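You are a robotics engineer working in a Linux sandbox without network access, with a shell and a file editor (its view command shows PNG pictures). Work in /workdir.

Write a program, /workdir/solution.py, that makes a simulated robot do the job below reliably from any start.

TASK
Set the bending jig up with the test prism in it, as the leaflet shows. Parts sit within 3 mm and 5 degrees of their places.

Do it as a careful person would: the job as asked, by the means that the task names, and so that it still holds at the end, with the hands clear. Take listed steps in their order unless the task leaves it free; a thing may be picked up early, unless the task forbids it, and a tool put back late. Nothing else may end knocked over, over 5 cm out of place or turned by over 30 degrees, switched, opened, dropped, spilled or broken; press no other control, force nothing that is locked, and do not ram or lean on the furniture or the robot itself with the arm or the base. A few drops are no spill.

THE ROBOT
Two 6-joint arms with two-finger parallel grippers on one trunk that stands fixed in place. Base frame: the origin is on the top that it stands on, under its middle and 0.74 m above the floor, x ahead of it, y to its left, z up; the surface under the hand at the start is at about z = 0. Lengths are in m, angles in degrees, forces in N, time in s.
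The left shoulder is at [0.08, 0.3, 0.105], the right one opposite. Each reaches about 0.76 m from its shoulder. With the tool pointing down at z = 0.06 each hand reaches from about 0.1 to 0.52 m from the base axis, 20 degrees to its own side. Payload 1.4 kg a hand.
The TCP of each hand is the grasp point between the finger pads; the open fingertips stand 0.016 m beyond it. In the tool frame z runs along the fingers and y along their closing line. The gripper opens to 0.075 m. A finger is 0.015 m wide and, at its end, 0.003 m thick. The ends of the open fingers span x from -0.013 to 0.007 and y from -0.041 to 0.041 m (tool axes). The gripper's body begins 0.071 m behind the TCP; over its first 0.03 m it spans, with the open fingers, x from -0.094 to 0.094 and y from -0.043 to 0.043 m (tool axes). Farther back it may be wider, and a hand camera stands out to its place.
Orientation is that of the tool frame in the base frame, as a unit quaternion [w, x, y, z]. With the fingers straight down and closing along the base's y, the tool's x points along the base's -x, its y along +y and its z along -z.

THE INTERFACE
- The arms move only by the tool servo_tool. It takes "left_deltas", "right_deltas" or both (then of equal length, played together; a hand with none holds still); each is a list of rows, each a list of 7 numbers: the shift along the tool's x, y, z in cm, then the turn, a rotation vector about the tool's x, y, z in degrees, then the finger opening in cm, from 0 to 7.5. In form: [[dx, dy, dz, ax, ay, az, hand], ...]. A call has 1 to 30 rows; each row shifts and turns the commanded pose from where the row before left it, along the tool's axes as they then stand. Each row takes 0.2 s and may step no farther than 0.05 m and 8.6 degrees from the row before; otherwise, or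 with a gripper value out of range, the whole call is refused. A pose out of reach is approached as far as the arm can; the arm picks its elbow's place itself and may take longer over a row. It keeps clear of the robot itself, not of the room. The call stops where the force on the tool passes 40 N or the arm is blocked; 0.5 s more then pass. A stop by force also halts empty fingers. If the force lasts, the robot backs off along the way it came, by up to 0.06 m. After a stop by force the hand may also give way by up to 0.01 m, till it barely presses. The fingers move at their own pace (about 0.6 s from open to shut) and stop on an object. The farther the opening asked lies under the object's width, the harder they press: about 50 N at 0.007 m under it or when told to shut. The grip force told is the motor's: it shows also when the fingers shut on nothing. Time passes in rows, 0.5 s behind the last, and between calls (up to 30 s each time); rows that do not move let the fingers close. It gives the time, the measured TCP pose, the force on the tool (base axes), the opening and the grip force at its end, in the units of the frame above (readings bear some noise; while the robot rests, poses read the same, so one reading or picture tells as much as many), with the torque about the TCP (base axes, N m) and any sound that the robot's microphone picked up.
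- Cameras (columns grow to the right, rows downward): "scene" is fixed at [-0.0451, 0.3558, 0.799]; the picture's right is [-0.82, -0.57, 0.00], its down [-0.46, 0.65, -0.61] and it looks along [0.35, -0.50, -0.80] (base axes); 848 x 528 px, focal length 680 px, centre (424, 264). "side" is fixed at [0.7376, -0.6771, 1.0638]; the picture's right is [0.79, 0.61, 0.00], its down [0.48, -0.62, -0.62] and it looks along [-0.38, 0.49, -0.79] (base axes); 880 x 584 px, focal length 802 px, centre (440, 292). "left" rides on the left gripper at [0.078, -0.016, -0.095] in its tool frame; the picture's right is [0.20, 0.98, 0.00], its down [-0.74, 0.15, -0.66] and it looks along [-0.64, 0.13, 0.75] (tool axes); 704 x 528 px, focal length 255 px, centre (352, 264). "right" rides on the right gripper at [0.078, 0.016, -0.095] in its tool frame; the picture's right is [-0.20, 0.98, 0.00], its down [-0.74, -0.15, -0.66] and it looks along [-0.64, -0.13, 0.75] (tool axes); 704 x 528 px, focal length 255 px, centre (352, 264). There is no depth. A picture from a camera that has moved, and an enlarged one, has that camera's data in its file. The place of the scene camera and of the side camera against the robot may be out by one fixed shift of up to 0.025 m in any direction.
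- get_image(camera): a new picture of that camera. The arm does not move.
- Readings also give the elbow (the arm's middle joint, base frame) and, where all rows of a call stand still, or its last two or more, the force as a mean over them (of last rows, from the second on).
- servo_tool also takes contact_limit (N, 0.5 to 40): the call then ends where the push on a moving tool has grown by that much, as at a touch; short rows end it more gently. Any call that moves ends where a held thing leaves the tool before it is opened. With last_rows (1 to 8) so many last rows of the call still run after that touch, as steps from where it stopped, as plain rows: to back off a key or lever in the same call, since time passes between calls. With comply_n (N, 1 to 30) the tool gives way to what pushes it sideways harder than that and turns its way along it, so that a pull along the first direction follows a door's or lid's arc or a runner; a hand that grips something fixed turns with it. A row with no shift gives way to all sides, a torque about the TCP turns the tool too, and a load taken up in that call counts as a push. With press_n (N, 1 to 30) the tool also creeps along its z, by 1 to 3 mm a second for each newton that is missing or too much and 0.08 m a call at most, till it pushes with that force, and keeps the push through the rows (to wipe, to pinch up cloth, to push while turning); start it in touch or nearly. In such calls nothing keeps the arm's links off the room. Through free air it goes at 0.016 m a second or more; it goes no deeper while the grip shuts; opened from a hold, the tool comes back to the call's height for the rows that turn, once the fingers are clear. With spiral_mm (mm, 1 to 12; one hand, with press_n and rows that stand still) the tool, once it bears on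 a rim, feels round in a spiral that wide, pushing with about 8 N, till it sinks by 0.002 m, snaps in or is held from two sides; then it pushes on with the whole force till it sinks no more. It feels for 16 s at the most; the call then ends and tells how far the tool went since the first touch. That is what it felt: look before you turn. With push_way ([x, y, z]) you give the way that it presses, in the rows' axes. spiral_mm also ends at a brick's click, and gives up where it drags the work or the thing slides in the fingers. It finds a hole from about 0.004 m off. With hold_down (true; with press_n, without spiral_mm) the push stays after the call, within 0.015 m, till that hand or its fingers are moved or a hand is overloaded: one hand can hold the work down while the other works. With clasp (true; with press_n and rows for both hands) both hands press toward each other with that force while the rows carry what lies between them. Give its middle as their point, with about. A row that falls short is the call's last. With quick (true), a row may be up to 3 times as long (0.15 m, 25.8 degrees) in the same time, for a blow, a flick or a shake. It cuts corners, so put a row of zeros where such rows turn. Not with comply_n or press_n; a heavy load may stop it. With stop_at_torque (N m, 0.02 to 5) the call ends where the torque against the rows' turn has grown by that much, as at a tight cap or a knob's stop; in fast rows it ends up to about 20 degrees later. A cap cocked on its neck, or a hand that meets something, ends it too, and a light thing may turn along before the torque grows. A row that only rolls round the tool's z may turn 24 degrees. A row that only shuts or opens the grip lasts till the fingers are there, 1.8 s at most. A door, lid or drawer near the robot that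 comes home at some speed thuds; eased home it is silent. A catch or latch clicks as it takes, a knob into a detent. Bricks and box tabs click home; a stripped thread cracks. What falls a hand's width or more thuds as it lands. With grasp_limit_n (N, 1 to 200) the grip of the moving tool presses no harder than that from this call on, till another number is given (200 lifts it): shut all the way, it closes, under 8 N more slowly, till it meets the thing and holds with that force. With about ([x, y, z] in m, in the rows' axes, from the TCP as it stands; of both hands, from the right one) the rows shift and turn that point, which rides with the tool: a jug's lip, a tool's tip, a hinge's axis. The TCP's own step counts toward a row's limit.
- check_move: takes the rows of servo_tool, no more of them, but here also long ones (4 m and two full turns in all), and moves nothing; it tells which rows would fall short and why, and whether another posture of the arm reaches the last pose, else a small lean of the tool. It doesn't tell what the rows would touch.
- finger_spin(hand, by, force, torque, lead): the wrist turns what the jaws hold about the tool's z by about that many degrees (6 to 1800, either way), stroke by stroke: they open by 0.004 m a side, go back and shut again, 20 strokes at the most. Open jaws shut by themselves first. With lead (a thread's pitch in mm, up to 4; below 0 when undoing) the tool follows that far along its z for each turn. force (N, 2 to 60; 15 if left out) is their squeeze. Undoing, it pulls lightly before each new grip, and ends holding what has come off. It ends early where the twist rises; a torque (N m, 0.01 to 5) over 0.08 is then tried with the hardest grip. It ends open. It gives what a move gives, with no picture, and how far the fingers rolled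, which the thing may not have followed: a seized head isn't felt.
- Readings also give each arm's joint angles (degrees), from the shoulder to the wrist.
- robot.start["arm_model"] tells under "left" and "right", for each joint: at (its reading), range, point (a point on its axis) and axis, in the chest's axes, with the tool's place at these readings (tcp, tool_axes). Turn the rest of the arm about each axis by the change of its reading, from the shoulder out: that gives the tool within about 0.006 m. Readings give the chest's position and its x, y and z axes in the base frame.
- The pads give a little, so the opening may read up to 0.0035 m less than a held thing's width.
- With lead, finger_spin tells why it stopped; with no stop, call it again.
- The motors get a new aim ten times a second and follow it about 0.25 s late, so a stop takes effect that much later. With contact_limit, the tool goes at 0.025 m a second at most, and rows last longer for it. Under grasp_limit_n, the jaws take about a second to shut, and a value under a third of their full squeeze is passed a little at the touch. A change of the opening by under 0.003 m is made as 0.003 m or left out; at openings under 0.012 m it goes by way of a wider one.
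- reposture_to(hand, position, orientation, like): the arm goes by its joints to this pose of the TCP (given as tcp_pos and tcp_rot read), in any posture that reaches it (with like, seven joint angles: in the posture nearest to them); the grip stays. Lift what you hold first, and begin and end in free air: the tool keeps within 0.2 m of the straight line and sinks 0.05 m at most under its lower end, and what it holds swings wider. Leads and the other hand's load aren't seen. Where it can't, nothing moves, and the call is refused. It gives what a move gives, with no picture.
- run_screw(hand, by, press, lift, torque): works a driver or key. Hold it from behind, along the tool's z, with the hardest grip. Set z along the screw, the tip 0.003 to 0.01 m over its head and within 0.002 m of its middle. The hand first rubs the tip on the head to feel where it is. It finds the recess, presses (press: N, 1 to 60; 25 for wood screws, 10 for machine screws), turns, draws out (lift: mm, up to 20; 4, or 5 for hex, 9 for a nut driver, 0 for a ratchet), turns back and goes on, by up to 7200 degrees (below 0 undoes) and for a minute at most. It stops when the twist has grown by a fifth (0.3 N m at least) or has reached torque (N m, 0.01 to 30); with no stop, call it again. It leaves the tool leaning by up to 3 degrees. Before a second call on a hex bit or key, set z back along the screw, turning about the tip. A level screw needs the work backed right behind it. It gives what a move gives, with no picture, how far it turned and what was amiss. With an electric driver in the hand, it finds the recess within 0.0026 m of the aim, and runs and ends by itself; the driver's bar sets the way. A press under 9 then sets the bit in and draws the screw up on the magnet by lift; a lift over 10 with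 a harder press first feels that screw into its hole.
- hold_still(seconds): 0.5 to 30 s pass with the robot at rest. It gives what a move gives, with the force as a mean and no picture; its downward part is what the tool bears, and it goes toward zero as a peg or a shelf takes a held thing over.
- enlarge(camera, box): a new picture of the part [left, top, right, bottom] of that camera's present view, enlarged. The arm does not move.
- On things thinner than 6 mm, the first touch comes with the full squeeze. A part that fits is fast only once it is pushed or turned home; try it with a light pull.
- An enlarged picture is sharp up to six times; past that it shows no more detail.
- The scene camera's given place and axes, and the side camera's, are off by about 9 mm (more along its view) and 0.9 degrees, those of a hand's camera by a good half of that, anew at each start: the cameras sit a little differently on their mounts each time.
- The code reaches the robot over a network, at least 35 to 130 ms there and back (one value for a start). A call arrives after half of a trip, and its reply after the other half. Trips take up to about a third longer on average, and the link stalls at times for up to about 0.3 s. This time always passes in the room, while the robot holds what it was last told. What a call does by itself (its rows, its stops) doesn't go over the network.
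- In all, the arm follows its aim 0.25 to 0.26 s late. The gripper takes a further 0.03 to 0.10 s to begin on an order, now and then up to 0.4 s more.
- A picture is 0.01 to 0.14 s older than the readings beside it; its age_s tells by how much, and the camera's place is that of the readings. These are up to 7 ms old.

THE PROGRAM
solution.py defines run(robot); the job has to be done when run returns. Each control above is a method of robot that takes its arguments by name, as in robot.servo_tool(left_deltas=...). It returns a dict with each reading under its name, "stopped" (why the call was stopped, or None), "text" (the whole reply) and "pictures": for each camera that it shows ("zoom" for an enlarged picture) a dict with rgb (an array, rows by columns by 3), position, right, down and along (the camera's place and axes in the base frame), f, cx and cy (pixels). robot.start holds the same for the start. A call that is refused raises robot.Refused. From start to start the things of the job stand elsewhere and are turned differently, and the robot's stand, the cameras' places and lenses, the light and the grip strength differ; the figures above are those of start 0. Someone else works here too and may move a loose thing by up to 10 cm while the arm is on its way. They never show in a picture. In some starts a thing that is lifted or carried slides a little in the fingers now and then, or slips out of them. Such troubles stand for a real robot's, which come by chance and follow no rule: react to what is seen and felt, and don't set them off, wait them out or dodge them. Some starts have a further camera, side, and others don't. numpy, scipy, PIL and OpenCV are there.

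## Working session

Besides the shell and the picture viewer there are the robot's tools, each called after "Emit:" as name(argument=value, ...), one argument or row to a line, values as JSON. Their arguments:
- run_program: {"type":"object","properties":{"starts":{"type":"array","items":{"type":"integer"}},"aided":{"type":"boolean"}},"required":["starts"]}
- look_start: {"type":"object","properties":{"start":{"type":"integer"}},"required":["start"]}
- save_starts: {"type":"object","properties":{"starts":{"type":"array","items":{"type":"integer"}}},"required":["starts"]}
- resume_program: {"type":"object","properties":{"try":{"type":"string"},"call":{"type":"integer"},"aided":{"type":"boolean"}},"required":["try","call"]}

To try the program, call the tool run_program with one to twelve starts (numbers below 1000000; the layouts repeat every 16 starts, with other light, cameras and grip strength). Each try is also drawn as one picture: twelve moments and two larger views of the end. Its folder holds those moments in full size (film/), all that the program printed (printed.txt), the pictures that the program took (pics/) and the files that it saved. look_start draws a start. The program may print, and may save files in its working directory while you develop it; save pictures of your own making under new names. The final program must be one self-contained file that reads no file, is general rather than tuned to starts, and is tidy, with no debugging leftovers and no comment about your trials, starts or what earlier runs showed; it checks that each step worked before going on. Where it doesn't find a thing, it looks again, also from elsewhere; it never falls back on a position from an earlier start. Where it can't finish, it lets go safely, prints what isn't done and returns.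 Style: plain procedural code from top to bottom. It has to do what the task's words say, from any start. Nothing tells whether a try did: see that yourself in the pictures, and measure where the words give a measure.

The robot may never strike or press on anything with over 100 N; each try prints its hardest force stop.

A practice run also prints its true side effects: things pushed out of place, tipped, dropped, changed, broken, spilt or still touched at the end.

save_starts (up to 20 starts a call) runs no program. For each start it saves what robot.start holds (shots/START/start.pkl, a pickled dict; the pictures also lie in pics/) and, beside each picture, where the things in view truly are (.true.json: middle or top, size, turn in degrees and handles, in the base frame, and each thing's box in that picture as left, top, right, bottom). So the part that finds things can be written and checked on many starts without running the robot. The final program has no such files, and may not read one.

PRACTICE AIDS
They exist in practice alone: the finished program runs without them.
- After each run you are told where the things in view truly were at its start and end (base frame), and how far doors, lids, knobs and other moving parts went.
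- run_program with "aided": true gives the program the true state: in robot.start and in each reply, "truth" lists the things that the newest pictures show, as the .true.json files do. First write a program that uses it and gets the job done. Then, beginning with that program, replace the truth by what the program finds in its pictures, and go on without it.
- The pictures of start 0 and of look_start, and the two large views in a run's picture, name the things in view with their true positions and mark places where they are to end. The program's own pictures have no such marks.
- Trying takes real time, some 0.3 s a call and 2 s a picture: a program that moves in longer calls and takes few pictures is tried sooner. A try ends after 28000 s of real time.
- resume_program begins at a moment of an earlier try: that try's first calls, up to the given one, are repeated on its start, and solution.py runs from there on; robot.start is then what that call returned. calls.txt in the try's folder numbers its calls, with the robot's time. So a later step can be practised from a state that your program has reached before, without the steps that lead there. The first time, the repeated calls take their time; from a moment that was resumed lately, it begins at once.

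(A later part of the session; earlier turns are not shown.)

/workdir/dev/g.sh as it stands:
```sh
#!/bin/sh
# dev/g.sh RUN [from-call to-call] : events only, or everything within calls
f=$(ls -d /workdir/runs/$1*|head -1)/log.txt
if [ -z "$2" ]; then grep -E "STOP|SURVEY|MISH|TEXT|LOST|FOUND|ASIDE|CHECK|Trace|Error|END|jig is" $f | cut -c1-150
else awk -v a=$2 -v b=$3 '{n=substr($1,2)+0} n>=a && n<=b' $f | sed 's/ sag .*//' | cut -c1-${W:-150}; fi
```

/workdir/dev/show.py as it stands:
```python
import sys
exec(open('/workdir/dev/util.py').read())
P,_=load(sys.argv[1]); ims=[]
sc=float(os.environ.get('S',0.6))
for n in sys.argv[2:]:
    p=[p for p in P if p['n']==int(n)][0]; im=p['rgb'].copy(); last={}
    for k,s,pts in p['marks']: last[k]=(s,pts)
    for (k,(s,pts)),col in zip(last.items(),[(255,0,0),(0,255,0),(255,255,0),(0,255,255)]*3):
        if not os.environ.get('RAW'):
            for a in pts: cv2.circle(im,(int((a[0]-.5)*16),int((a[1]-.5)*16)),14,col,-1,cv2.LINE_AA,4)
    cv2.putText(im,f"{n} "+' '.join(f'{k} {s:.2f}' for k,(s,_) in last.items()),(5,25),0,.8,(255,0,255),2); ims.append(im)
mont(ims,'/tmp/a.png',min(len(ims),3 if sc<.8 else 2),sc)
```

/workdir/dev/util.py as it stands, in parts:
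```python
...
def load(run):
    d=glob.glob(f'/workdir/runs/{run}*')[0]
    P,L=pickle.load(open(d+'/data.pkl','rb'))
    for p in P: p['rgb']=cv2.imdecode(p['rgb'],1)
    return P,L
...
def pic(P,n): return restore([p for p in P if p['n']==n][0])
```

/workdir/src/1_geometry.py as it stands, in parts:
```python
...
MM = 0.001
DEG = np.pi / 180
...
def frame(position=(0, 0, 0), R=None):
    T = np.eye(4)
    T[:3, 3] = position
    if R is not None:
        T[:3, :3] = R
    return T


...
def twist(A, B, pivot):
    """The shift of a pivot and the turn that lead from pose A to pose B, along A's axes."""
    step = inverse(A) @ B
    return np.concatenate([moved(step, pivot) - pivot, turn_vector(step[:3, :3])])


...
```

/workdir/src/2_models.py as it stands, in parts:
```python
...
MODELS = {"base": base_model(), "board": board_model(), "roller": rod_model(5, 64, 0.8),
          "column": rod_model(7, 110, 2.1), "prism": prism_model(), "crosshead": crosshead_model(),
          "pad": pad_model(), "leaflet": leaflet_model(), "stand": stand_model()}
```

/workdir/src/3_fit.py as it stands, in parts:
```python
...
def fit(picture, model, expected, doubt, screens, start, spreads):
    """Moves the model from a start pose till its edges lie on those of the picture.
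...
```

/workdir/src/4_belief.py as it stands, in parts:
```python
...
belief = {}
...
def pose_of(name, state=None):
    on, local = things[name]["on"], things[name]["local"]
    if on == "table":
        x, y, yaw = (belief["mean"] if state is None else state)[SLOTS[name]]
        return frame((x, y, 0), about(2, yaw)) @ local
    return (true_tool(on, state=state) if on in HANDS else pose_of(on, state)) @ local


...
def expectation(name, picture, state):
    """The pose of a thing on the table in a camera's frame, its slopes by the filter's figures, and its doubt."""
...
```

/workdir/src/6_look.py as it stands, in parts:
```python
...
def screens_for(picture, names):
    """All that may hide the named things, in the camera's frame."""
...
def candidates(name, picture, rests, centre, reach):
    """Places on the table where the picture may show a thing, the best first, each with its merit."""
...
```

Emit:
run_program(
  starts=[27,28,30,31,33,34],
)

```text
start 27: the program ran to its end; ended at 416 s after 194 calls; force stops 0; side effects: none; picture: runs/012_start27/film.png
truly, at the start (base frame, m): bending jig base middle [0.256, 0.097, 0.026], turned 124.0 degrees; support roller middle [0.333, -0.238, 0.021], turned -114.0 degrees; guide column middle [0.334, -0.15, 0.063], turned -114.0 degrees; support roller middle [0.31, -0.288, 0.021], turned -114.0 degrees; guide column middle [0.398, -0.179, 0.063], turned -114.0 degrees; test prism middle [0.317, 0.41, 0.02], turned 109.0 degrees; crosshead middle [0.498, 0.473, 0.019], turned -136.0 degrees; pressure pad middle [0.451, 0.351, 0.011], turned 108.0 degrees; jig parts board middle [0.341, -0.219, 0.016], turned -114.0 degrees; leaflet middle [0.724, 0.005, 0.133], turned -91.0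 degrees
truly, at the end (base frame, m): bending jig base middle [0.256, 0.097, 0.026], turned 123.0 degrees; support roller middle [0.228, 0.138, 0.035], turned -57.0 degrees; guide column middle [0.208, 0.065, 0.073], turned -76.0 degrees; support roller middle [0.283, 0.055, 0.035], turned -57.0 degrees; guide column middle [0.305, 0.129, 0.073], turned -67.0 degrees; test prism middle [0.257, 0.098, 0.06], turned -57.0 degrees; crosshead middle [0.257, 0.098, 0.099], turned -56.0 degrees; pressure pad middle [0.257, 0.098, 0.122], turned 56.0 degrees
The jig is set up.

start 28: the program ran to its end; ended at 452 s after 208 calls; force stops 0; side effects: none; picture: runs/012_start28/film.png
truly, at the start (base frame, m): bending jig base middle [0.277, -0.011, 0.026], turned 178.0 degrees; support roller middle [0.485, -0.192, 0.021], turned -87.0 degrees; guide column middle [0.447, -0.114, 0.063], turned -87.0 degrees; support roller middle [0.488, -0.247, 0.021], turned -87.0 degrees; guide column middle [0.517, -0.111, 0.063], turned -87.0 degrees; test prism middle [0.207, 0.24, 0.02], turned 141.0 degrees; crosshead middle [0.416, 0.203, 0.019], turned -25.0 degrees; pressure pad middle [0.219, 0.132, 0.011], turned 162.0 degrees; jig parts board middle [0.485, -0.172, 0.016], turned -87.0 degrees; leaflet middle [0.698, 0.061, 0.133], turned -83.0 degrees
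truly, at the end (base frame, m): bending jig base middle [0.277, -0.011, 0.026], turned 178.0 degrees; support roller middle [0.327, -0.012, 0.035], turned -2.0 degrees; guide column middle [0.275, -0.069, 0.073], turned -72.0 degrees; support roller middle [0.227, -0.008, 0.035], turned -2.0 degrees; guide column middle [0.279, 0.047, 0.073], turned -52.0 degrees; test prism middle [0.277, -0.01, 0.06], turned 178.0 degrees; crosshead middle [0.278, -0.01, 0.099], turned 178.0 degrees; pressure pad middle [0.277, -0.01, 0.122], turned 135.0 degrees
The jig is set up.

start 30: the program ran to its end; ended at 569 s after 290 calls; force stops 0; side effects: none; picture: runs/012_start30/film.png
truly, at the start (base frame, m): bending jig base middle [0.357, 0.037, 0.026], turned -130.0 degrees; support roller middle [0.35, -0.299, 0.021], turned -75.0 degrees; guide column middle [0.296, -0.231, 0.063], turned -75.0 degrees; support roller middle [0.364, -0.352, 0.021], turned -75.0 degrees; guide column middle [0.364, -0.213, 0.063], turned -75.0 degrees; test prism middle [0.349, 0.329, 0.02], turned 109.0 degrees; crosshead middle [0.536, 0.075, 0.019], turned -179.0 degrees; pressure pad middle [0.555, 0.282, 0.011], turned 122.0 degrees; jig parts board middle [0.345, -0.28, 0.016], turned -75.0 degrees; leaflet middle [0.711, 0.083, 0.133], turned -86.0 degrees
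truly, at the end (base frame, m): bending jig base middle [0.357, 0.037, 0.026], turned -130.0 degrees; support roller middle [0.389, 0.076, 0.035], turned -130.0 degrees; guide column middle [0.314, 0.074, 0.073], turned -52.0 degrees; support roller middle [0.325, -0.002, 0.035], turned -130.0 degrees; guide column middle [0.402, -0.001, 0.073], turned -51.0 degrees; test prism middle [0.357, 0.036, 0.06], turned -131.0 degrees; crosshead middle [0.359, 0.036, 0.099], turned -131.0 degrees; pressure pad middle [0.359, 0.036, 0.122], turned 87.0 degrees
Trying again, as the column 2 has slid in the fingers.
Trying again, as the column 2 has slid in the fingers.
Trying again, as the column 2 can't be lined up with its seat.
Trying again, as the column 2 has slid in the fingers.
Trying again, as the right arm was stopped: stopped in row 8 (right hand): the held thing left the tool; the commanded pose is now the measured one.
The jig is set up.

start 31: the program ran to its end; ended at 486 s after 223 calls; force stops 0; side effects: none; picture: runs/012_start31/film.png
truly, at the start (base frame, m): bending jig base middle [0.252, 0.073, 0.026], turned 136.0 degrees; support roller middle [0.319, -0.216, 0.021], turned -105.0 degrees; guide column middle [0.306, -0.13, 0.063], turned -105.0 degrees; support roller middle [0.306, -0.269, 0.021], turned -105.0 degrees; guide column middle [0.373, -0.147, 0.063], turned -105.0 degrees; test prism middle [0.436, 0.133, 0.02], turned 101.0 degrees; crosshead middle [0.448, 0.294, 0.019], turned -113.0 degrees; pressure pad middle [0.363, 0.468, 0.011], turned -11.0 degrees; jig parts board middle [0.324, -0.196, 0.016], turned -105.0 degrees; leaflet middle [0.695, 0.182, 0.133], turned -81.0 degrees
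truly, at the end (base frame, m): bending jig base middle [0.252, 0.073, 0.026], turned 136.0 degrees; support roller middle [0.216, 0.108, 0.035], turned -44.0 degrees; guide column middle [0.212, 0.031, 0.073], turned -74.0 degrees; support roller middle [0.288, 0.039, 0.035], turned -44.0 degrees; guide column middle [0.292, 0.115, 0.073], turned -72.0 degrees; test prism middle [0.253, 0.072, 0.06], turned 136.0 degrees; crosshead middle [0.253, 0.073, 0.099], turned 136.0 degrees; pressure pad middle [0.252, 0.072, 0.122], turned -89.0 degrees
Trying again, as the right arm was stopped: stopped in row 4 (right hand): the held thing left the tool; the commanded pose is now the measured one.
The jig is set up.

start 33: the program ran to its end; ended at 460 s after 209 calls; force stops 0; side effects: none; picture: runs/012_start33/film.png
truly, at the start (base frame, m): bending jig base middle [0.342, -0.003, 0.026], turned 30.0 degrees; support roller middle [0.425, -0.31, 0.021], turned -114.0 degrees; guide column middle [0.426, -0.223, 0.063], turned -114.0 degrees; support roller middle [0.403, -0.361, 0.021], turned -114.0 degrees; guide column middle [0.49, -0.251, 0.063], turned -114.0 degrees; test prism middle [0.356, 0.369, 0.02], turned 127.0 degrees; crosshead middle [0.503, 0.256, 0.019], turned 177.0 degrees; pressure pad middle [0.15, 0.08, 0.011], turned 132.0 degrees; jig parts board middle [0.434, -0.292, 0.016], turned -114.0 degrees; leaflet middle [0.694, -0.032, 0.133], turned -88.0 degrees
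truly, at the end (base frame, m): bending jig base middle [0.342, -0.003, 0.026], turned 30.0 degrees; support roller middle [0.386, 0.022, 0.035], turned 30.0 degrees; guide column middle [0.371, -0.054, 0.073], turned -91.0 degrees; support roller middle [0.299, -0.027, 0.035], turned 30.0 degrees; guide column middle [0.313, 0.047, 0.073], turned -60.0 degrees; test prism middle [0.342, -0.003, 0.06], turned -150.0 degrees; crosshead middle [0.343, -0.003, 0.099], turned -150.0 degrees; pressure pad middle [0.343, -0.003, 0.122], turned 147.0 degrees
Trying again, as the pad is not where it should be.
Trying again, as the left arm was stopped: stopped in row 6 (left hand): the held thing left the tool; the commanded pose is now the measured one.
The jig is set up.

start 34: the program ran to its end; ended at 446 s after 212 calls; force stops 0; side effects: none; picture: runs/012_start34/film.png
truly, at the start (base frame, m): bending jig base middle [0.345, 0.016, 0.026], turned -21.0 degrees; support roller middle [0.49, -0.319, 0.021], turned -92.0 degrees; guide column middle [0.458, -0.238, 0.063], turned -92.0 degrees; support roller middle [0.488, -0.374, 0.021], turned -92.0 degrees; guide column middle [0.528, -0.241, 0.063], turned -92.0 degrees; test prism middle [0.342, 0.309, 0.02], turned 0.0 degrees; crosshead middle [0.4, 0.207, 0.019], turned 101.0 degrees; pressure pad middle [0.531, 0.28, 0.011], turned 21.0 degrees; jig parts board middle [0.491, -0.299, 0.016], turned -92.0 degrees; leaflet middle [0.7, -0.005, 0.133], turned -89.0 degrees
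truly, at the end (base frame, m): bending jig base middle [0.345, 0.016, 0.026], turned -21.0 degrees; support roller middle [0.392, -0.001, 0.035], turned -21.0 degrees; guide column middle [0.325, -0.038, 0.073], turned -61.0 degrees; support roller middle [0.299, 0.035, 0.035], turned -21.0 degrees; guide column middle [0.366, 0.071, 0.073], turned -52.0 degrees; test prism middle [0.345, 0.015, 0.06], turned -21.0 degrees; crosshead middle [0.346, 0.017, 0.099], turned -21.0 degrees; pressure pad middle [0.346, 0.017, 0.122], turned -12.0 degrees
Trying again, as the board was not seen where it had been.
Trying again, as the left arm did not get to its place.
The jig is set up.
```

```bash
cd /workdir; cp -r src dev/src_012; for s in 27 28 30 31 33 34; do echo "== $s"; dev/g.sh 012_start$s | grep -vE "CHECK (roller|column)" | sed 's/; the commanded.*//' | cut -c1-150; done
```

```text
== 27
[29 88s] SURVEY {'leaflet': [724, 8], 'crosshead': [497, 469], 'prism': [318, 404], 'pad': [452, 345], 'board': [341, -219], 'base': [255, 96]}
[98 220s] CHECK prism [ 0.2  0.9 -0.1] 1.3
[171 369s] CHECK crosshead [1.5 0.2 0. ] 0.5
[192 405s] CHECK xh [ 1.6  1.9 -0.7] [ 0.7  1.2 -1. ]
[192 405s] CHECK pad [ 0.7 -0.6  0.4] 0.3
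[194 416s] END real 301 cpu 29
== 28
[36 95s] SURVEY {'crosshead': [419, 194], 'leaflet': [702, 56], 'board': [488, -176], 'base': [281, -15], 'prism': [212, 234], 'pad': [223, 128]}
[115 245s] CHECK prism [ 0.6  0.5 -0.9] 0.2
[185 389s] CHECK crosshead [ 0.7  1.1 -0. ] 0.2
[206 440s] CHECK xh [ 0.9  1.1 -0.5] [ 0.8  0.4 -0.7]
[206 440s] CHECK pad [-0.6  0.1  0.1] 0.4
[208 452s] END real 326 cpu 35
== 30
[30 91s] SURVEY {'leaflet': [718, 83], 'prism': [354, 330], 'pad': [561, 282], 'board': [350, -279], 'base': [363, 38], 'crosshead': [541, 76]}
[102 230s] CHECK prism [-0.6 -0.8  0.1] 0.6
[148 322s] MISHAP the column 2 has slid in the fingers
[168 356s] MISHAP the column 2 has slid in the fingers
[189 391s] MISHAP the column 2 can't be lined up with its seat
[192 399s] MISHAP the column 2 has slid in the fingers
[211 425s] STOPPED stopped in row 8 (right hand): the held thing left the tool
[211 425s] MISHAP the right arm was stopped: stopped in row 8 (right hand): the held thing left the tool
[211 425s] LOST column 2 [ 305. -229.   94.]
[213 426s] FOUND column 2 board [ 302. -229.   63.] z [-0.  0.  1.]
[267 524s] CHECK crosshead [ 0.1 -1.1  0.5] 0.4
[288 558s] CHECK xh [ 0.6 -2.1  1.4] [-0.2 -0.8  1.3]
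[288 558s] CHECK pad [1.1 0.6 0.2] 1.0
[290 569s] END real 435 cpu 40
== 31
[29 90s] SURVEY {'leaflet': [694, 177], 'crosshead': [442, 296], 'prism': [428, 135], 'pad': [358, 471], 'board': [320, -198], 'base': [249, 72]}
[94 213s] CHECK prism [ 1.6 -0.1 -0.7] 0.4
[106 244s] STOPPED stopped in row 4 (right hand): the held thing left the tool
[106 244s] MISHAP the right arm was stopped: stopped in row 4 (right hand): the held thing left the tool
[106 244s] LOST column 1 [ 372. -141.  111.]
[108 246s] FOUND column 1 board [ 370. -147.   63.] z [-0.01 -0.    1.  ]
[156 336s] ASIDE crosshead [395. 180.   0.]
[198 425s] CHECK crosshead [ 0.7 -0.1 -0.3] 0.3
[221 475s] CHECK xh [ 1.  -0.6 -0.2] [ 0.8  0.  -0.8]
[221 475s] CHECK pad [-0.6 -0.4  0.6] 0.0
[223 486s] END real 334 cpu 33
== 33
[27 88s] SURVEY {'crosshead': [498, 257], 'prism': [350, 370], 'pad': [506, 194], 'leaflet': [691, -28], 'board': [430, -291], 'base': [339, -1]}
[97 230s] CHECK prism [ 0.2 -0.4 -0.2] 0.5
[163 364s] CHECK crosshead [ 0.2 -0.2  0. ] 0.1
[165 371s] LOST pad [508. 196.   0.]
[165 371s] MISHAP the pad is not where it should be
[177 387s] FOUND pad table [147.  81.   0.] z [0. 0. 1.]
[186 419s] STOPPED stopped in row 6 (left hand): the held thing left the tool
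[186 419s] MISHAP the left arm was stopped: stopped in row 6 (left hand): the held thing left the tool
[186 419s] LOST pad [146.  81.  29.]
[189 420s] FOUND pad table [145.  84.   0.] z [0. 0. 1.]
[207 448s] CHECK xh [ 0.7 -1.   0.5] [ 0.1 -0.1  0.3]
[207 448s] CHECK pad [0.7 0.5 0.2] 0.6
[209 460s] END real 321 cpu 45
== 34
[29 87s] SURVEY {'crosshead': [401, 204], 'prism': [343, 308], 'pad': [534, 276], 'leaflet': [699, -11], 'board': [489, -301], 'base': [344, 14]}
[36 98s] MISHAP the board was not seen where it had been
[120 249s] CHECK prism [ 0.  -1.2  0.3] 0.4
[187 394s] TEXT left hand out of reach, approached as far as the arm can: row 1 (row 1: the arm can't take that pose from this posture; short by 0.0 m
[188 396s] MISHAP the left arm did not get to its place
[210 434s] CHECK xh [ 1.8  1.3 -0.2] [ 0.6  1.2 -0.8]
[210 434s] CHECK pad [-0.1  1.1  0.6] 0.3
[212 446s] END real 308 cpu 30
```

```bash
cd /workdir && W=120 dev/g.sh 012_start30 135 213 | grep -vE "  fit.*(base|board)|swing|fingers right"; echo; W=140 dev/g.sh 012_start34 30 36;  W=250 dev/g.sh 012_start34 183 190
```

```text
[139 306s]   fit #43 right f404 column s=0.58 sh=0.75 chi=0 [ 0.9 -0.3 -0.9] [-0.1 -0.2 -0. ]
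[139 306s]   SEAT column 2 [ 1.2 -4.4 33.4] [-0.8 -1.  -0.1]
[142 311s]   fit #44 right f406 column s=0.68 sh=0.77 chi=1 [ 0.8 -0.2 -2.8] [ 0.1 -0.8 -0. ]
[142 311s]   SEAT column 2 [-0.  -0.6 30.1] [ 0.1 -1.3  0.1]
[148 322s]   fit #45 right f411 column s=0.71 sh=0.78 chi=1 [ 0.8 -0.2 -2.2] [-0.1 -0.5 -0. ]
[148 322s]   SEAT column 2 [ 2.3  0.9 27.9] [ 0.3 -1.   0. ]
[148 322s] MISHAP the column 2 has slid in the fingers
[149 323s]   shift r z=159 err [ 0.9  2.6 -6.3] 0.5 F [-1. -4.  5.] w=13.0
[149 323s] PLAN column 2 ('right', 0.37, [57, 27, 72, 57, 3, 4], [15.0, -0.0, 49.0])
[151 326s]   fit #46 right f417 column s=0.74 sh=0.79 chi=0 [ 0.7 -0.1 -1.7] [-0.1 -0.4 -0. ]
[151 326s]   SEAT column 2 [ 3.6  1.3 26.5] [ 0.  -0.3  0. ]
[157 338s]   fit #47 right f420 column s=0.73 sh=0.79 chi=0 [ 0.1  0.  -0. ] [ 0.  -0.2  0. ]
[157 338s]   SEAT column 2 [-3.   1.4 24.5] [0.4 0.8 0.2]
[163 349s]   fit #48 right f420 column s=0.79 sh=0.78 chi=0 [-0.3  0.1  0.8] [ 0.1  0.6 -0. ]
[163 349s]   SEAT column 2 [-1.   2.5 27.7] [0.4 0.6 0.3]
[165 351s]   fit #49 right f418 column s=0.69 sh=0.79 chi=1 [-1.9  0.3 -1.5] [ 0.3  3.1 -0. ]
[165 351s]   SEAT column 2 [-1.9  0.9 25.2] [0.2 3.2 0. ]
[168 356s]   fit #50 right f421 column s=0.67 sh=0.82 chi=2 [-0.5  0.  -4.4] [ 0.2  1.5 -0. ]
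[168 356s]   SEAT column 2 [-1.  -0.  21.2] [ 0.1  1.7 -0. ]
[168 356s] MISHAP the column 2 has slid in the fingers
[169 358s]   shift r z=172 err [ 0.3  1.7 -0.8] 0.2 F [-3. -6. -5.] w=13.0
[169 358s] PLAN column 2 ('right', 0.53, [57, 21, 79, 51, 4, 4], [20.0, 0.0, 54.0])
[171 361s]   fit #51 right f432 column s=0.67 sh=0.83 chi=2 [ 2.5 -0.3 -2.9] [-0.1 -2.2 -0. ]
[171 361s]   SEAT column 2 [ 1.9 -0.6 31.1] [ 0.1 -2.4  0.2]
[174 365s]   fit #52 right f438 column s=0.66 sh=0.82 chi=0 [-0.6  0.1 -0.4] [ 0.1  1.3 -0. ]
[174 365s]   SEAT column 2 [-1.   1.9 25.6] [0.2 1.4 0. ]
[177 370s]   fit #53 right f439 column s=0.65 sh=0.82 chi=0 [ 1.  -0.1 -0.1] [-0.1 -0.7 -0. ]
[177 370s]   SEAT column 2 [ 1.1 -1.  29.5] [-0.1 -1.1  0. ]
[180 375s]   fit #54 right f438 column s=0.68 sh=0.83 chi=1 [-2.7  0.3 -0.3] [ 0.3  3.  -0. ]
[180 375s]   SEAT column 2 [-2.7  0.1 25.3] [0.2 3.1 0. ]
[185 384s]   fit #55 right f440 column s=0.61 sh=0.83 chi=1 [-3.2  0.4 -0.2] [ 0.3  3.4 -0.1]
[185 384s]   SEAT column 2 [-3.2  0.2 26.4] [ 0.2  3.5 -0.1]
[187 386s]   fit #56 right f442 column s=0.60 sh=0.83 chi=1 [ 3.3 -0.4 -0.1] [-0.2 -2.4 -0. ]
[187 386s]   SEAT column 2 [ 3.7  0.6 27.8] [-0.2 -2.6  0.1]
[189 391s] MISHAP the column 2 can't be lined up with its seat
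[190 393s]   shift r z=171 err [ 1.   1.6 -1.4] 0.2 F [-2. -5. -5.] w=13.0
[192 399s]   fit #57 right f440 column s=0.80 sh=0.81 chi=7 [ 6.9 -1.   2.1] [-0.9 -9.1  0.2]
[192 399s]   SEAT column 2 [ 1.4  7.7 38.1] [ 9.  -0.7 -0.1]
[192 399s] MISHAP the column 2 has slid in the fingers
[194 403s]   fit #58 right f436 column s=0.79 sh=0.81 chi=0 [-0.7  0.1  0.5] [-0.1 -0.1  0.1]
[194 403s]   SEAT column 2 [ 0.5  1.1 35.1] [ 0.5 -0.1  0.2]
[196 405s]   fit #59 right f446 column s=0.79 sh=0.81 chi=0 [-0.6  0.1  0.5] [-0.1 -0.2  0.1]
[196 405s]   SEAT column 2 [-0.5 -0.5 29. ] [0.3 0.  0.1]
[197 407s]   shift r z=142 err [0.8 0.3 0.3] 0.3 F [ 2. -0.  3.] w=13.0
[198 408s]   shift r z=132 err [ 1.6  0.4 -0.3] 0.4 F [ 1. -0.  1.] w=13.0
[199 409s]   shift r z=122 err [1.7 0.3 0. ] 0.4 F [2. 0. 2.] w=13.0
[200 409s]   fit #60 right f476 column s=0.76 sh=0.58 chi=0 [-0.8  0.2  0.8] [-0.  -0.3  0.1]
[200 409s]   SEAT column 2 [-0.2  0.5 -0.4] [ 0.3 -0.1 -0.2]
[202 412s]   shift r z=147 err [4.4 1.  0. ] 1.0 F [-3. -1. -5.] w=25.9
[203 412s]   fit #61 right f433 column s=0.75 sh=0.77 chi=0 [0.5 0.1 0. ] [-0.1 -0.1 -0. ]
[203 412s] PLAN column 2 ('right', 0.5, [17, -15, 121, 54, 1, 0], [56, 32, 65, 64, 2, 4], [11.0, 0.0, 43.0])
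[205 416s]   fit #62 right f445 column s=0.70 sh=0.77 chi=0 [ 0.2 -0.  -0.1] [-0.1 -0.2  0. ]
[207 420s]   shift r z=109 err [-0.1 -0.1  2.3] 0.5 F [2. 0. 2.] w=39.8
[208 420s]   fit #63 right f398 column s=0.85 sh=0.76 chi=0 [ 0.2 -0.1 -0.6] [ 0.2  0.6 -0. ]
[209 421s]   shift r z=104 err [-0.3 -0.2  2.5] 0.5 F [3. 0. 2.] w=39.8
[211 425s] STOPPED stopped in row 8 (right hand): the held thing left the tool; the commanded pose is now the measured o
[211 425s] MISHAP the right arm was stopped: stopped in row 8 (right hand): the held thing left the tool; the commanded 
[211 425s] LOST column 2 [ 305. -229.   94.]
[213 426s]   fit #64 right f255 column s=0.70 sh=0.77 chi=0 [-0.1  0.2  0. ] [ 0.1 -0.1  0. ]
[213 426s] FOUND column 2 board [ 302. -229.   63.] z [-0.  0.  1.]
[213 426s] PLAN column 2 ('right', 0.5, [17, -15, 122, 54, 1, 0], [56, 32, 65, 64, 2, 4], [11.0, 0.0, 43.0])

[30 92s]   swing r z=67 err [-0.8  0.6 -1.8] 0.2 F [-2.  0.  0.] w=23.7
[31 92s]   fit #14 right f393 board s=0.52 sh=0.64 chi=11 [-4.9  4.1  3.2] [0.5 0.3 0.4]
[31 92s]   cand #14 right board [(0.77, [496, -293, 0])]
[31 92s]   fit #14 right f393 board s=0.52 sh=0.64 chi=11 [-4.9  4.1  3.3] [0.5 0.3 0.4]
[31 92s]   fit #14 right f393 roller s=0.82 sh=0.85 chi=7 [-3.8  0.6 -0.8] [ 0.5 -0.5 -0. ]
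[32 94s]   swing r z=59 err [ 0.9 -2.5  2.1] 0.3 F [ 0. -1.  2.] w=23.7
[33 97s]   swing r z=59 err [-0.8  0.4 -0. ] 0.2 F [-3. -0.  1.] w=23.7
[34 98s]   shift r z=35 err [0.3 0.4 1.5] 0.2 F [ 0. -0.  3.] w=23.7
[35 98s]   fit #15 right f354 board s=0.50 sh=0.77 chi=4 [0.2 0.4 1.9] [-0.1 -0.  -0.2]
[35 98s]   cand #15 right board [(0.75, [490, -301, 0])]
[35 98s]   fit #15 right f354 board s=0.50 sh=0.76 chi=4 [0.2 0.4 1.9] [-0.1 -0.  -0.2]
[36 98s]   fit #16 right f255 board s=0.54 sh=0.80 chi=8 [-2.6  0.7  1. ] [-0.1  0.1 -0.1]
[36 98s]   cand #16 right board [(0.74, [490, -301, 0])]
[36 98s]   fit #16 right f255 board s=0.54 sh=0.80 chi=7 [-2.6  0.7  0.9] [-0.1  0.1 -0.1]
[36 98s] MISHAP the board was not seen where it had been
[183 389s]   shift l z=126 err [-0.1 -0.3 -3.4] 0.3 F [ 4. -3. -2.] w=31.7
[184 390s]   shift l z=113 err [-0.2  0.1 -3.5] 0.2 F [ 6. -4. -1.] w=31.7
[185 391s]   shift l z=107 err [-0.  -0.  -1.5] 0.1 F [ 8. -3.  1.] w=31.7
[186 391s]   fit #55 left f394 base s=0.66 sh=0.38 chi=2 [-0.1 -0.8  0.6] [-0.   0.1 -0.3]
[186 391s]   fit #55 left f394 crosshead s=0.88 sh=0.58 chi=0 [-0.4 -0.   0.1] [0. 0. 0.]
[186 391s]   SEAT crosshead [0.3 2.  0.2] [0.1 0.4 0.2]
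[187 394s] TEXT left hand out of reach, approached as far as the arm can: row 1 (row 1: the arm can't take that pose from this posture; short by 0.0 m and 3.0 degrees)
[187 394s]   fingers left 43 42.8 0.0
[188 396s]   shift l z=146 err [ 5.4 -5.   7.7] 0.3 F [-6.  3. -4.] w=42.8
[188 396s] MISHAP the left arm did not get to its place
[188 396s] PLAN pad ('left', 0.5, [-2, 41, 73, 49, 1, 3], [-44, 21, 78, 64, -1, -4], [4.0, 0.0, 23.0])
[190 406s]   swing l z=59 err [-3.4  0.1 -1.1] 1.2 F [-4. -0.  1.] w=57.7
```

```bash
cd /workdir && S=0.7 python3 dev/show.py 012_start30 43 48 55 56 57 58; cp /tmp/a.png /tmp/b.png; S=0.7 python3 dev/show.py 012_start34 14 15 16; python3 -c "
import cv2,numpy as np; cv2.imwrite('/tmp/a.png',np.vstack([cv2.imread('/tmp/b.png'),cv2.imread('/tmp/a.png')]))"; W=200 dev/g.sh 012_start34 165 186 | grep -E "PLAN"; grep -E "^\[(18[0-8]) " runs/012_start34/log.txt | grep -o "sag.*"
```

```text
[172 364s] PLAN crosshead ('left', 1.33, [-35, 23, 82, 67, 34, 72], [11.0, 0.0, 26.0])
sag [-0.1 -0.5 -0.8 -0.6  1.3 -0. ]
sag [-0.1 -0.5 -0.8 -0.6  1.3 -0. ]
sag [-0.1 -0.5 -0.8 -0.6  1.3 -0. ]
sag [-0.1 -0.5 -0.8 -0.6  1.3 -0. ]
sag [-0.1 -0.5 -0.8 -0.6  1.3 -0. ]
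sag [-0.1 -0.5 -0.8 -0.6  1.3 -0. ]
```

View /tmp/a.png

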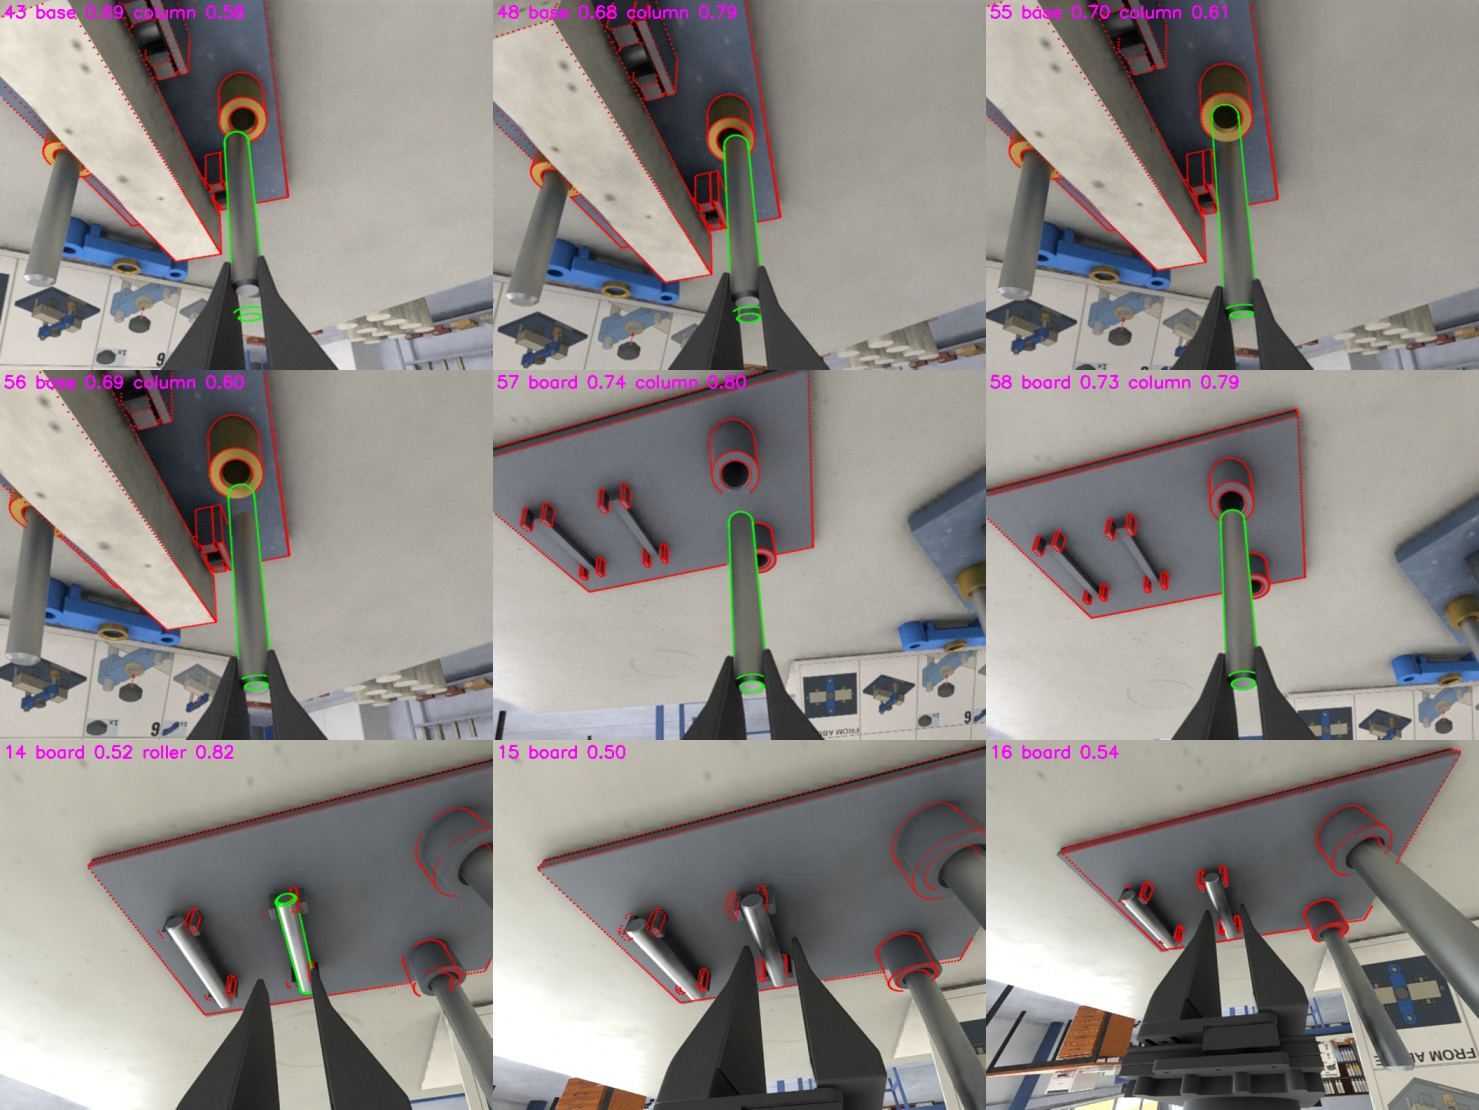

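```bash
cd /workdir && W=140 dev/g.sh 012_start34 0 30 | grep "  fit"; cat > /tmp/t6.py <<'EOF'
exec(open('/workdir/dev/util.py').read())
P,_=load('012_start34'); p=pic(P,14)
m=MODELS['board']; sc=screens_for(p,['board']); e,_,d=expectation('board',p,belief['mean'])
print(np.sqrt(np.diag(d))[:3]/MM,np.sqrt(np.diag(d))[3:]/DEG)
E=candidates('board',p,[frame(R=pose_of('board')[:3,:3])],pose_of('board')[:3,3],(.02,.02))
c=twist(e,E[0]['seen'],m['middle']); print(E[0]['merit'],c[:3]/MM,c[3:]/DEG,c@np.linalg.solve(d,c))
for sp in((4,2.5,1.5,.8,.5),(1.5,.8,.5),(.8,.5)):
    r=fit(p,m,e,d,sc,E[0]['seen'],sp); c=twist(e,r['pose'],m['middle']); print(sp,r['score'],c[:3]/MM,c[3:]/DEG,c@np.linalg.solve(d,c))
EOF
python3 /tmp/t6.py
```

```text
[2 3s]   fit #1 left f581 fingers s=0.89 sh=0.93 chi=3 [-6.3  2.1  0.6] [ 0.3 -0.   0.3]
[3 3s]   fit #2 left f255 crosshead s=0.71 sh=0.89 chi=1 [ 0.3  0.4 -4.1] [ 0.5  2.9 -6.1]
[3 3s]   fit #2 left f255 prism s=0.75 sh=0.61 chi=0 [-4.8  4.1 -0.1] [ 0. -0. -5.]
[4 3s]   fit #3 left f848 pad s=0.79 sh=1.00 chi=0 [2.4 1.3 0.3] [ 0.  -0.2  3.8]
[8 20s]   fit #4 right f584 fingers s=0.89 sh=0.92 chi=2 [-4.3 -5.5 -0.5] [ 0.1  0.1 -0.1]
[10 20s]   fit #6 right f255 leaflet s=0.73 sh=0.39 chi=0 [-3.5  2.3  2.8] [0.1 0.3 0.8]
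[10 20s]   fit #5 right f255 board s=0.65 sh=1.00 chi=3 [-1.8  6.7 -6.3] [-1.3  1.5  4.1]
[13 32s]   fit #7 scene f637 leaflet s=0.61 sh=0.77 chi=2 [-10.4  10.6   8.6] [ 0.4  0.  -1.3]
[13 32s]   fit #7 scene f637 leaflet s=0.59 sh=0.76 chi=1 [-12.5  11.2   1.9] [ 0.4 -0.1 -0.4]
[13 32s]   fit #7 scene f637 base s=0.72 sh=1.00 chi=27 [ -8.4  -3.5 -14.7] [-0.4 -0.5 -2.3]
[13 32s]   fit #7 scene f637 board s=0.72 sh=1.00 chi=17 [ 1.7 -3.9 -1.6] [-0.2  0.4  0.8]
[14 32s]   fit #8 side f802 leaflet s=0.47 sh=1.00 chi=0 [ 3.1 -0.4 -7.6] [ 0.1  0.  -0.2]
[14 32s]   fit #8 side f802 leaflet s=0.73 sh=1.00 chi=1 [-28.1   3.  -12.4] [-0.2  0.6  0.3]
[14 32s]   fit #8 side f802 base s=0.72 sh=0.97 chi=6 [ 0.7 -3.4 -0.7] [-0.1  0.1 -0.2]
[14 32s]   fit #8 side f802 board s=0.73 sh=1.00 chi=16 [ 2.1 -3.3  3.4] [-0.2 -0.4 -0.3]
[17 47s]   fit #9 left f255 base s=0.21 sh=0.99 chi=2 [ 4.1 -0.1 -4.3] [ 0.4  0.5 -1.5]
[17 47s]   fit #9 left f255 base s=0.72 sh=0.97 chi=3 [10.3 20.5  0.2] [-0.   0.   1.1]
[17 47s]   fit #9 left f255 leaflet s=0.84 sh=0.71 chi=3 [-1.9  0.4  1.2] [0.2 0.1 0.3]
[19 54s]   fit #10 left f255 base s=0.72 sh=0.98 chi=3 [-1.2 -3.1  0.5] [ 0.   0.1 -0.7]
[19 54s]   fit #10 left f255 leaflet s=0.86 sh=0.32 chi=0 [-0.6  0.   0.3] [0.1 0.  0. ]
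[24 72s]   fit #11 right f255 base s=0.71 sh=0.99 chi=29 [ 6.9  4.9 -3.9] [-1.3  0.4 -1.8]
[24 72s]   fit #11 right f255 base s=0.70 sh=0.99 chi=27 [ 7.9  5.7 -5.1] [-1.1  0.1 -1.8]
[26 79s]   fit #12 right f255 base s=0.78 sh=1.00 chi=9 [ 4.6 -3.8 -1.4] [-0.6  0.1 -1. ]
[26 79s]   fit #12 right f255 leaflet s=0.86 sh=0.50 chi=2 [1.2 0.2 0.9] [ 0.1  0.  -0.3]
[29 87s]   fit #13 right f255 board s=0.73 sh=1.00 chi=20 [-8.4  4.3 -0.4] [-0.1  0.3  0.5]
[29 87s]   fit #13 right f255 leaflet s=0.67 sh=0.45 chi=1 [-0.7 -0.5 -0.8] [-0.  -0.2  0.1]
[2.08 1.84 2.08] [0.44 0.33 0.39]
0.7665345327961345 [-8.49  3.62  4.9 ] [-0.37 -1.28 -0.15] 65.95726528218803
(4, 2.5, 1.5, 0.8, 0.5) 0.5286645179771001 [-4.99  4.08  3.43] [0.6  0.25 0.38] 11.086373575870557
(1.5, 0.8, 0.5) 0.5343814884136432 [-5.96  3.85  4.09] [0.59 0.06 0.41] 13.78141109062199
(0.8, 0.5) 0.6288567818313747 [-7.41  3.59  4.71] [ 0.49 -0.32  0.42] 22.073555412408876
```

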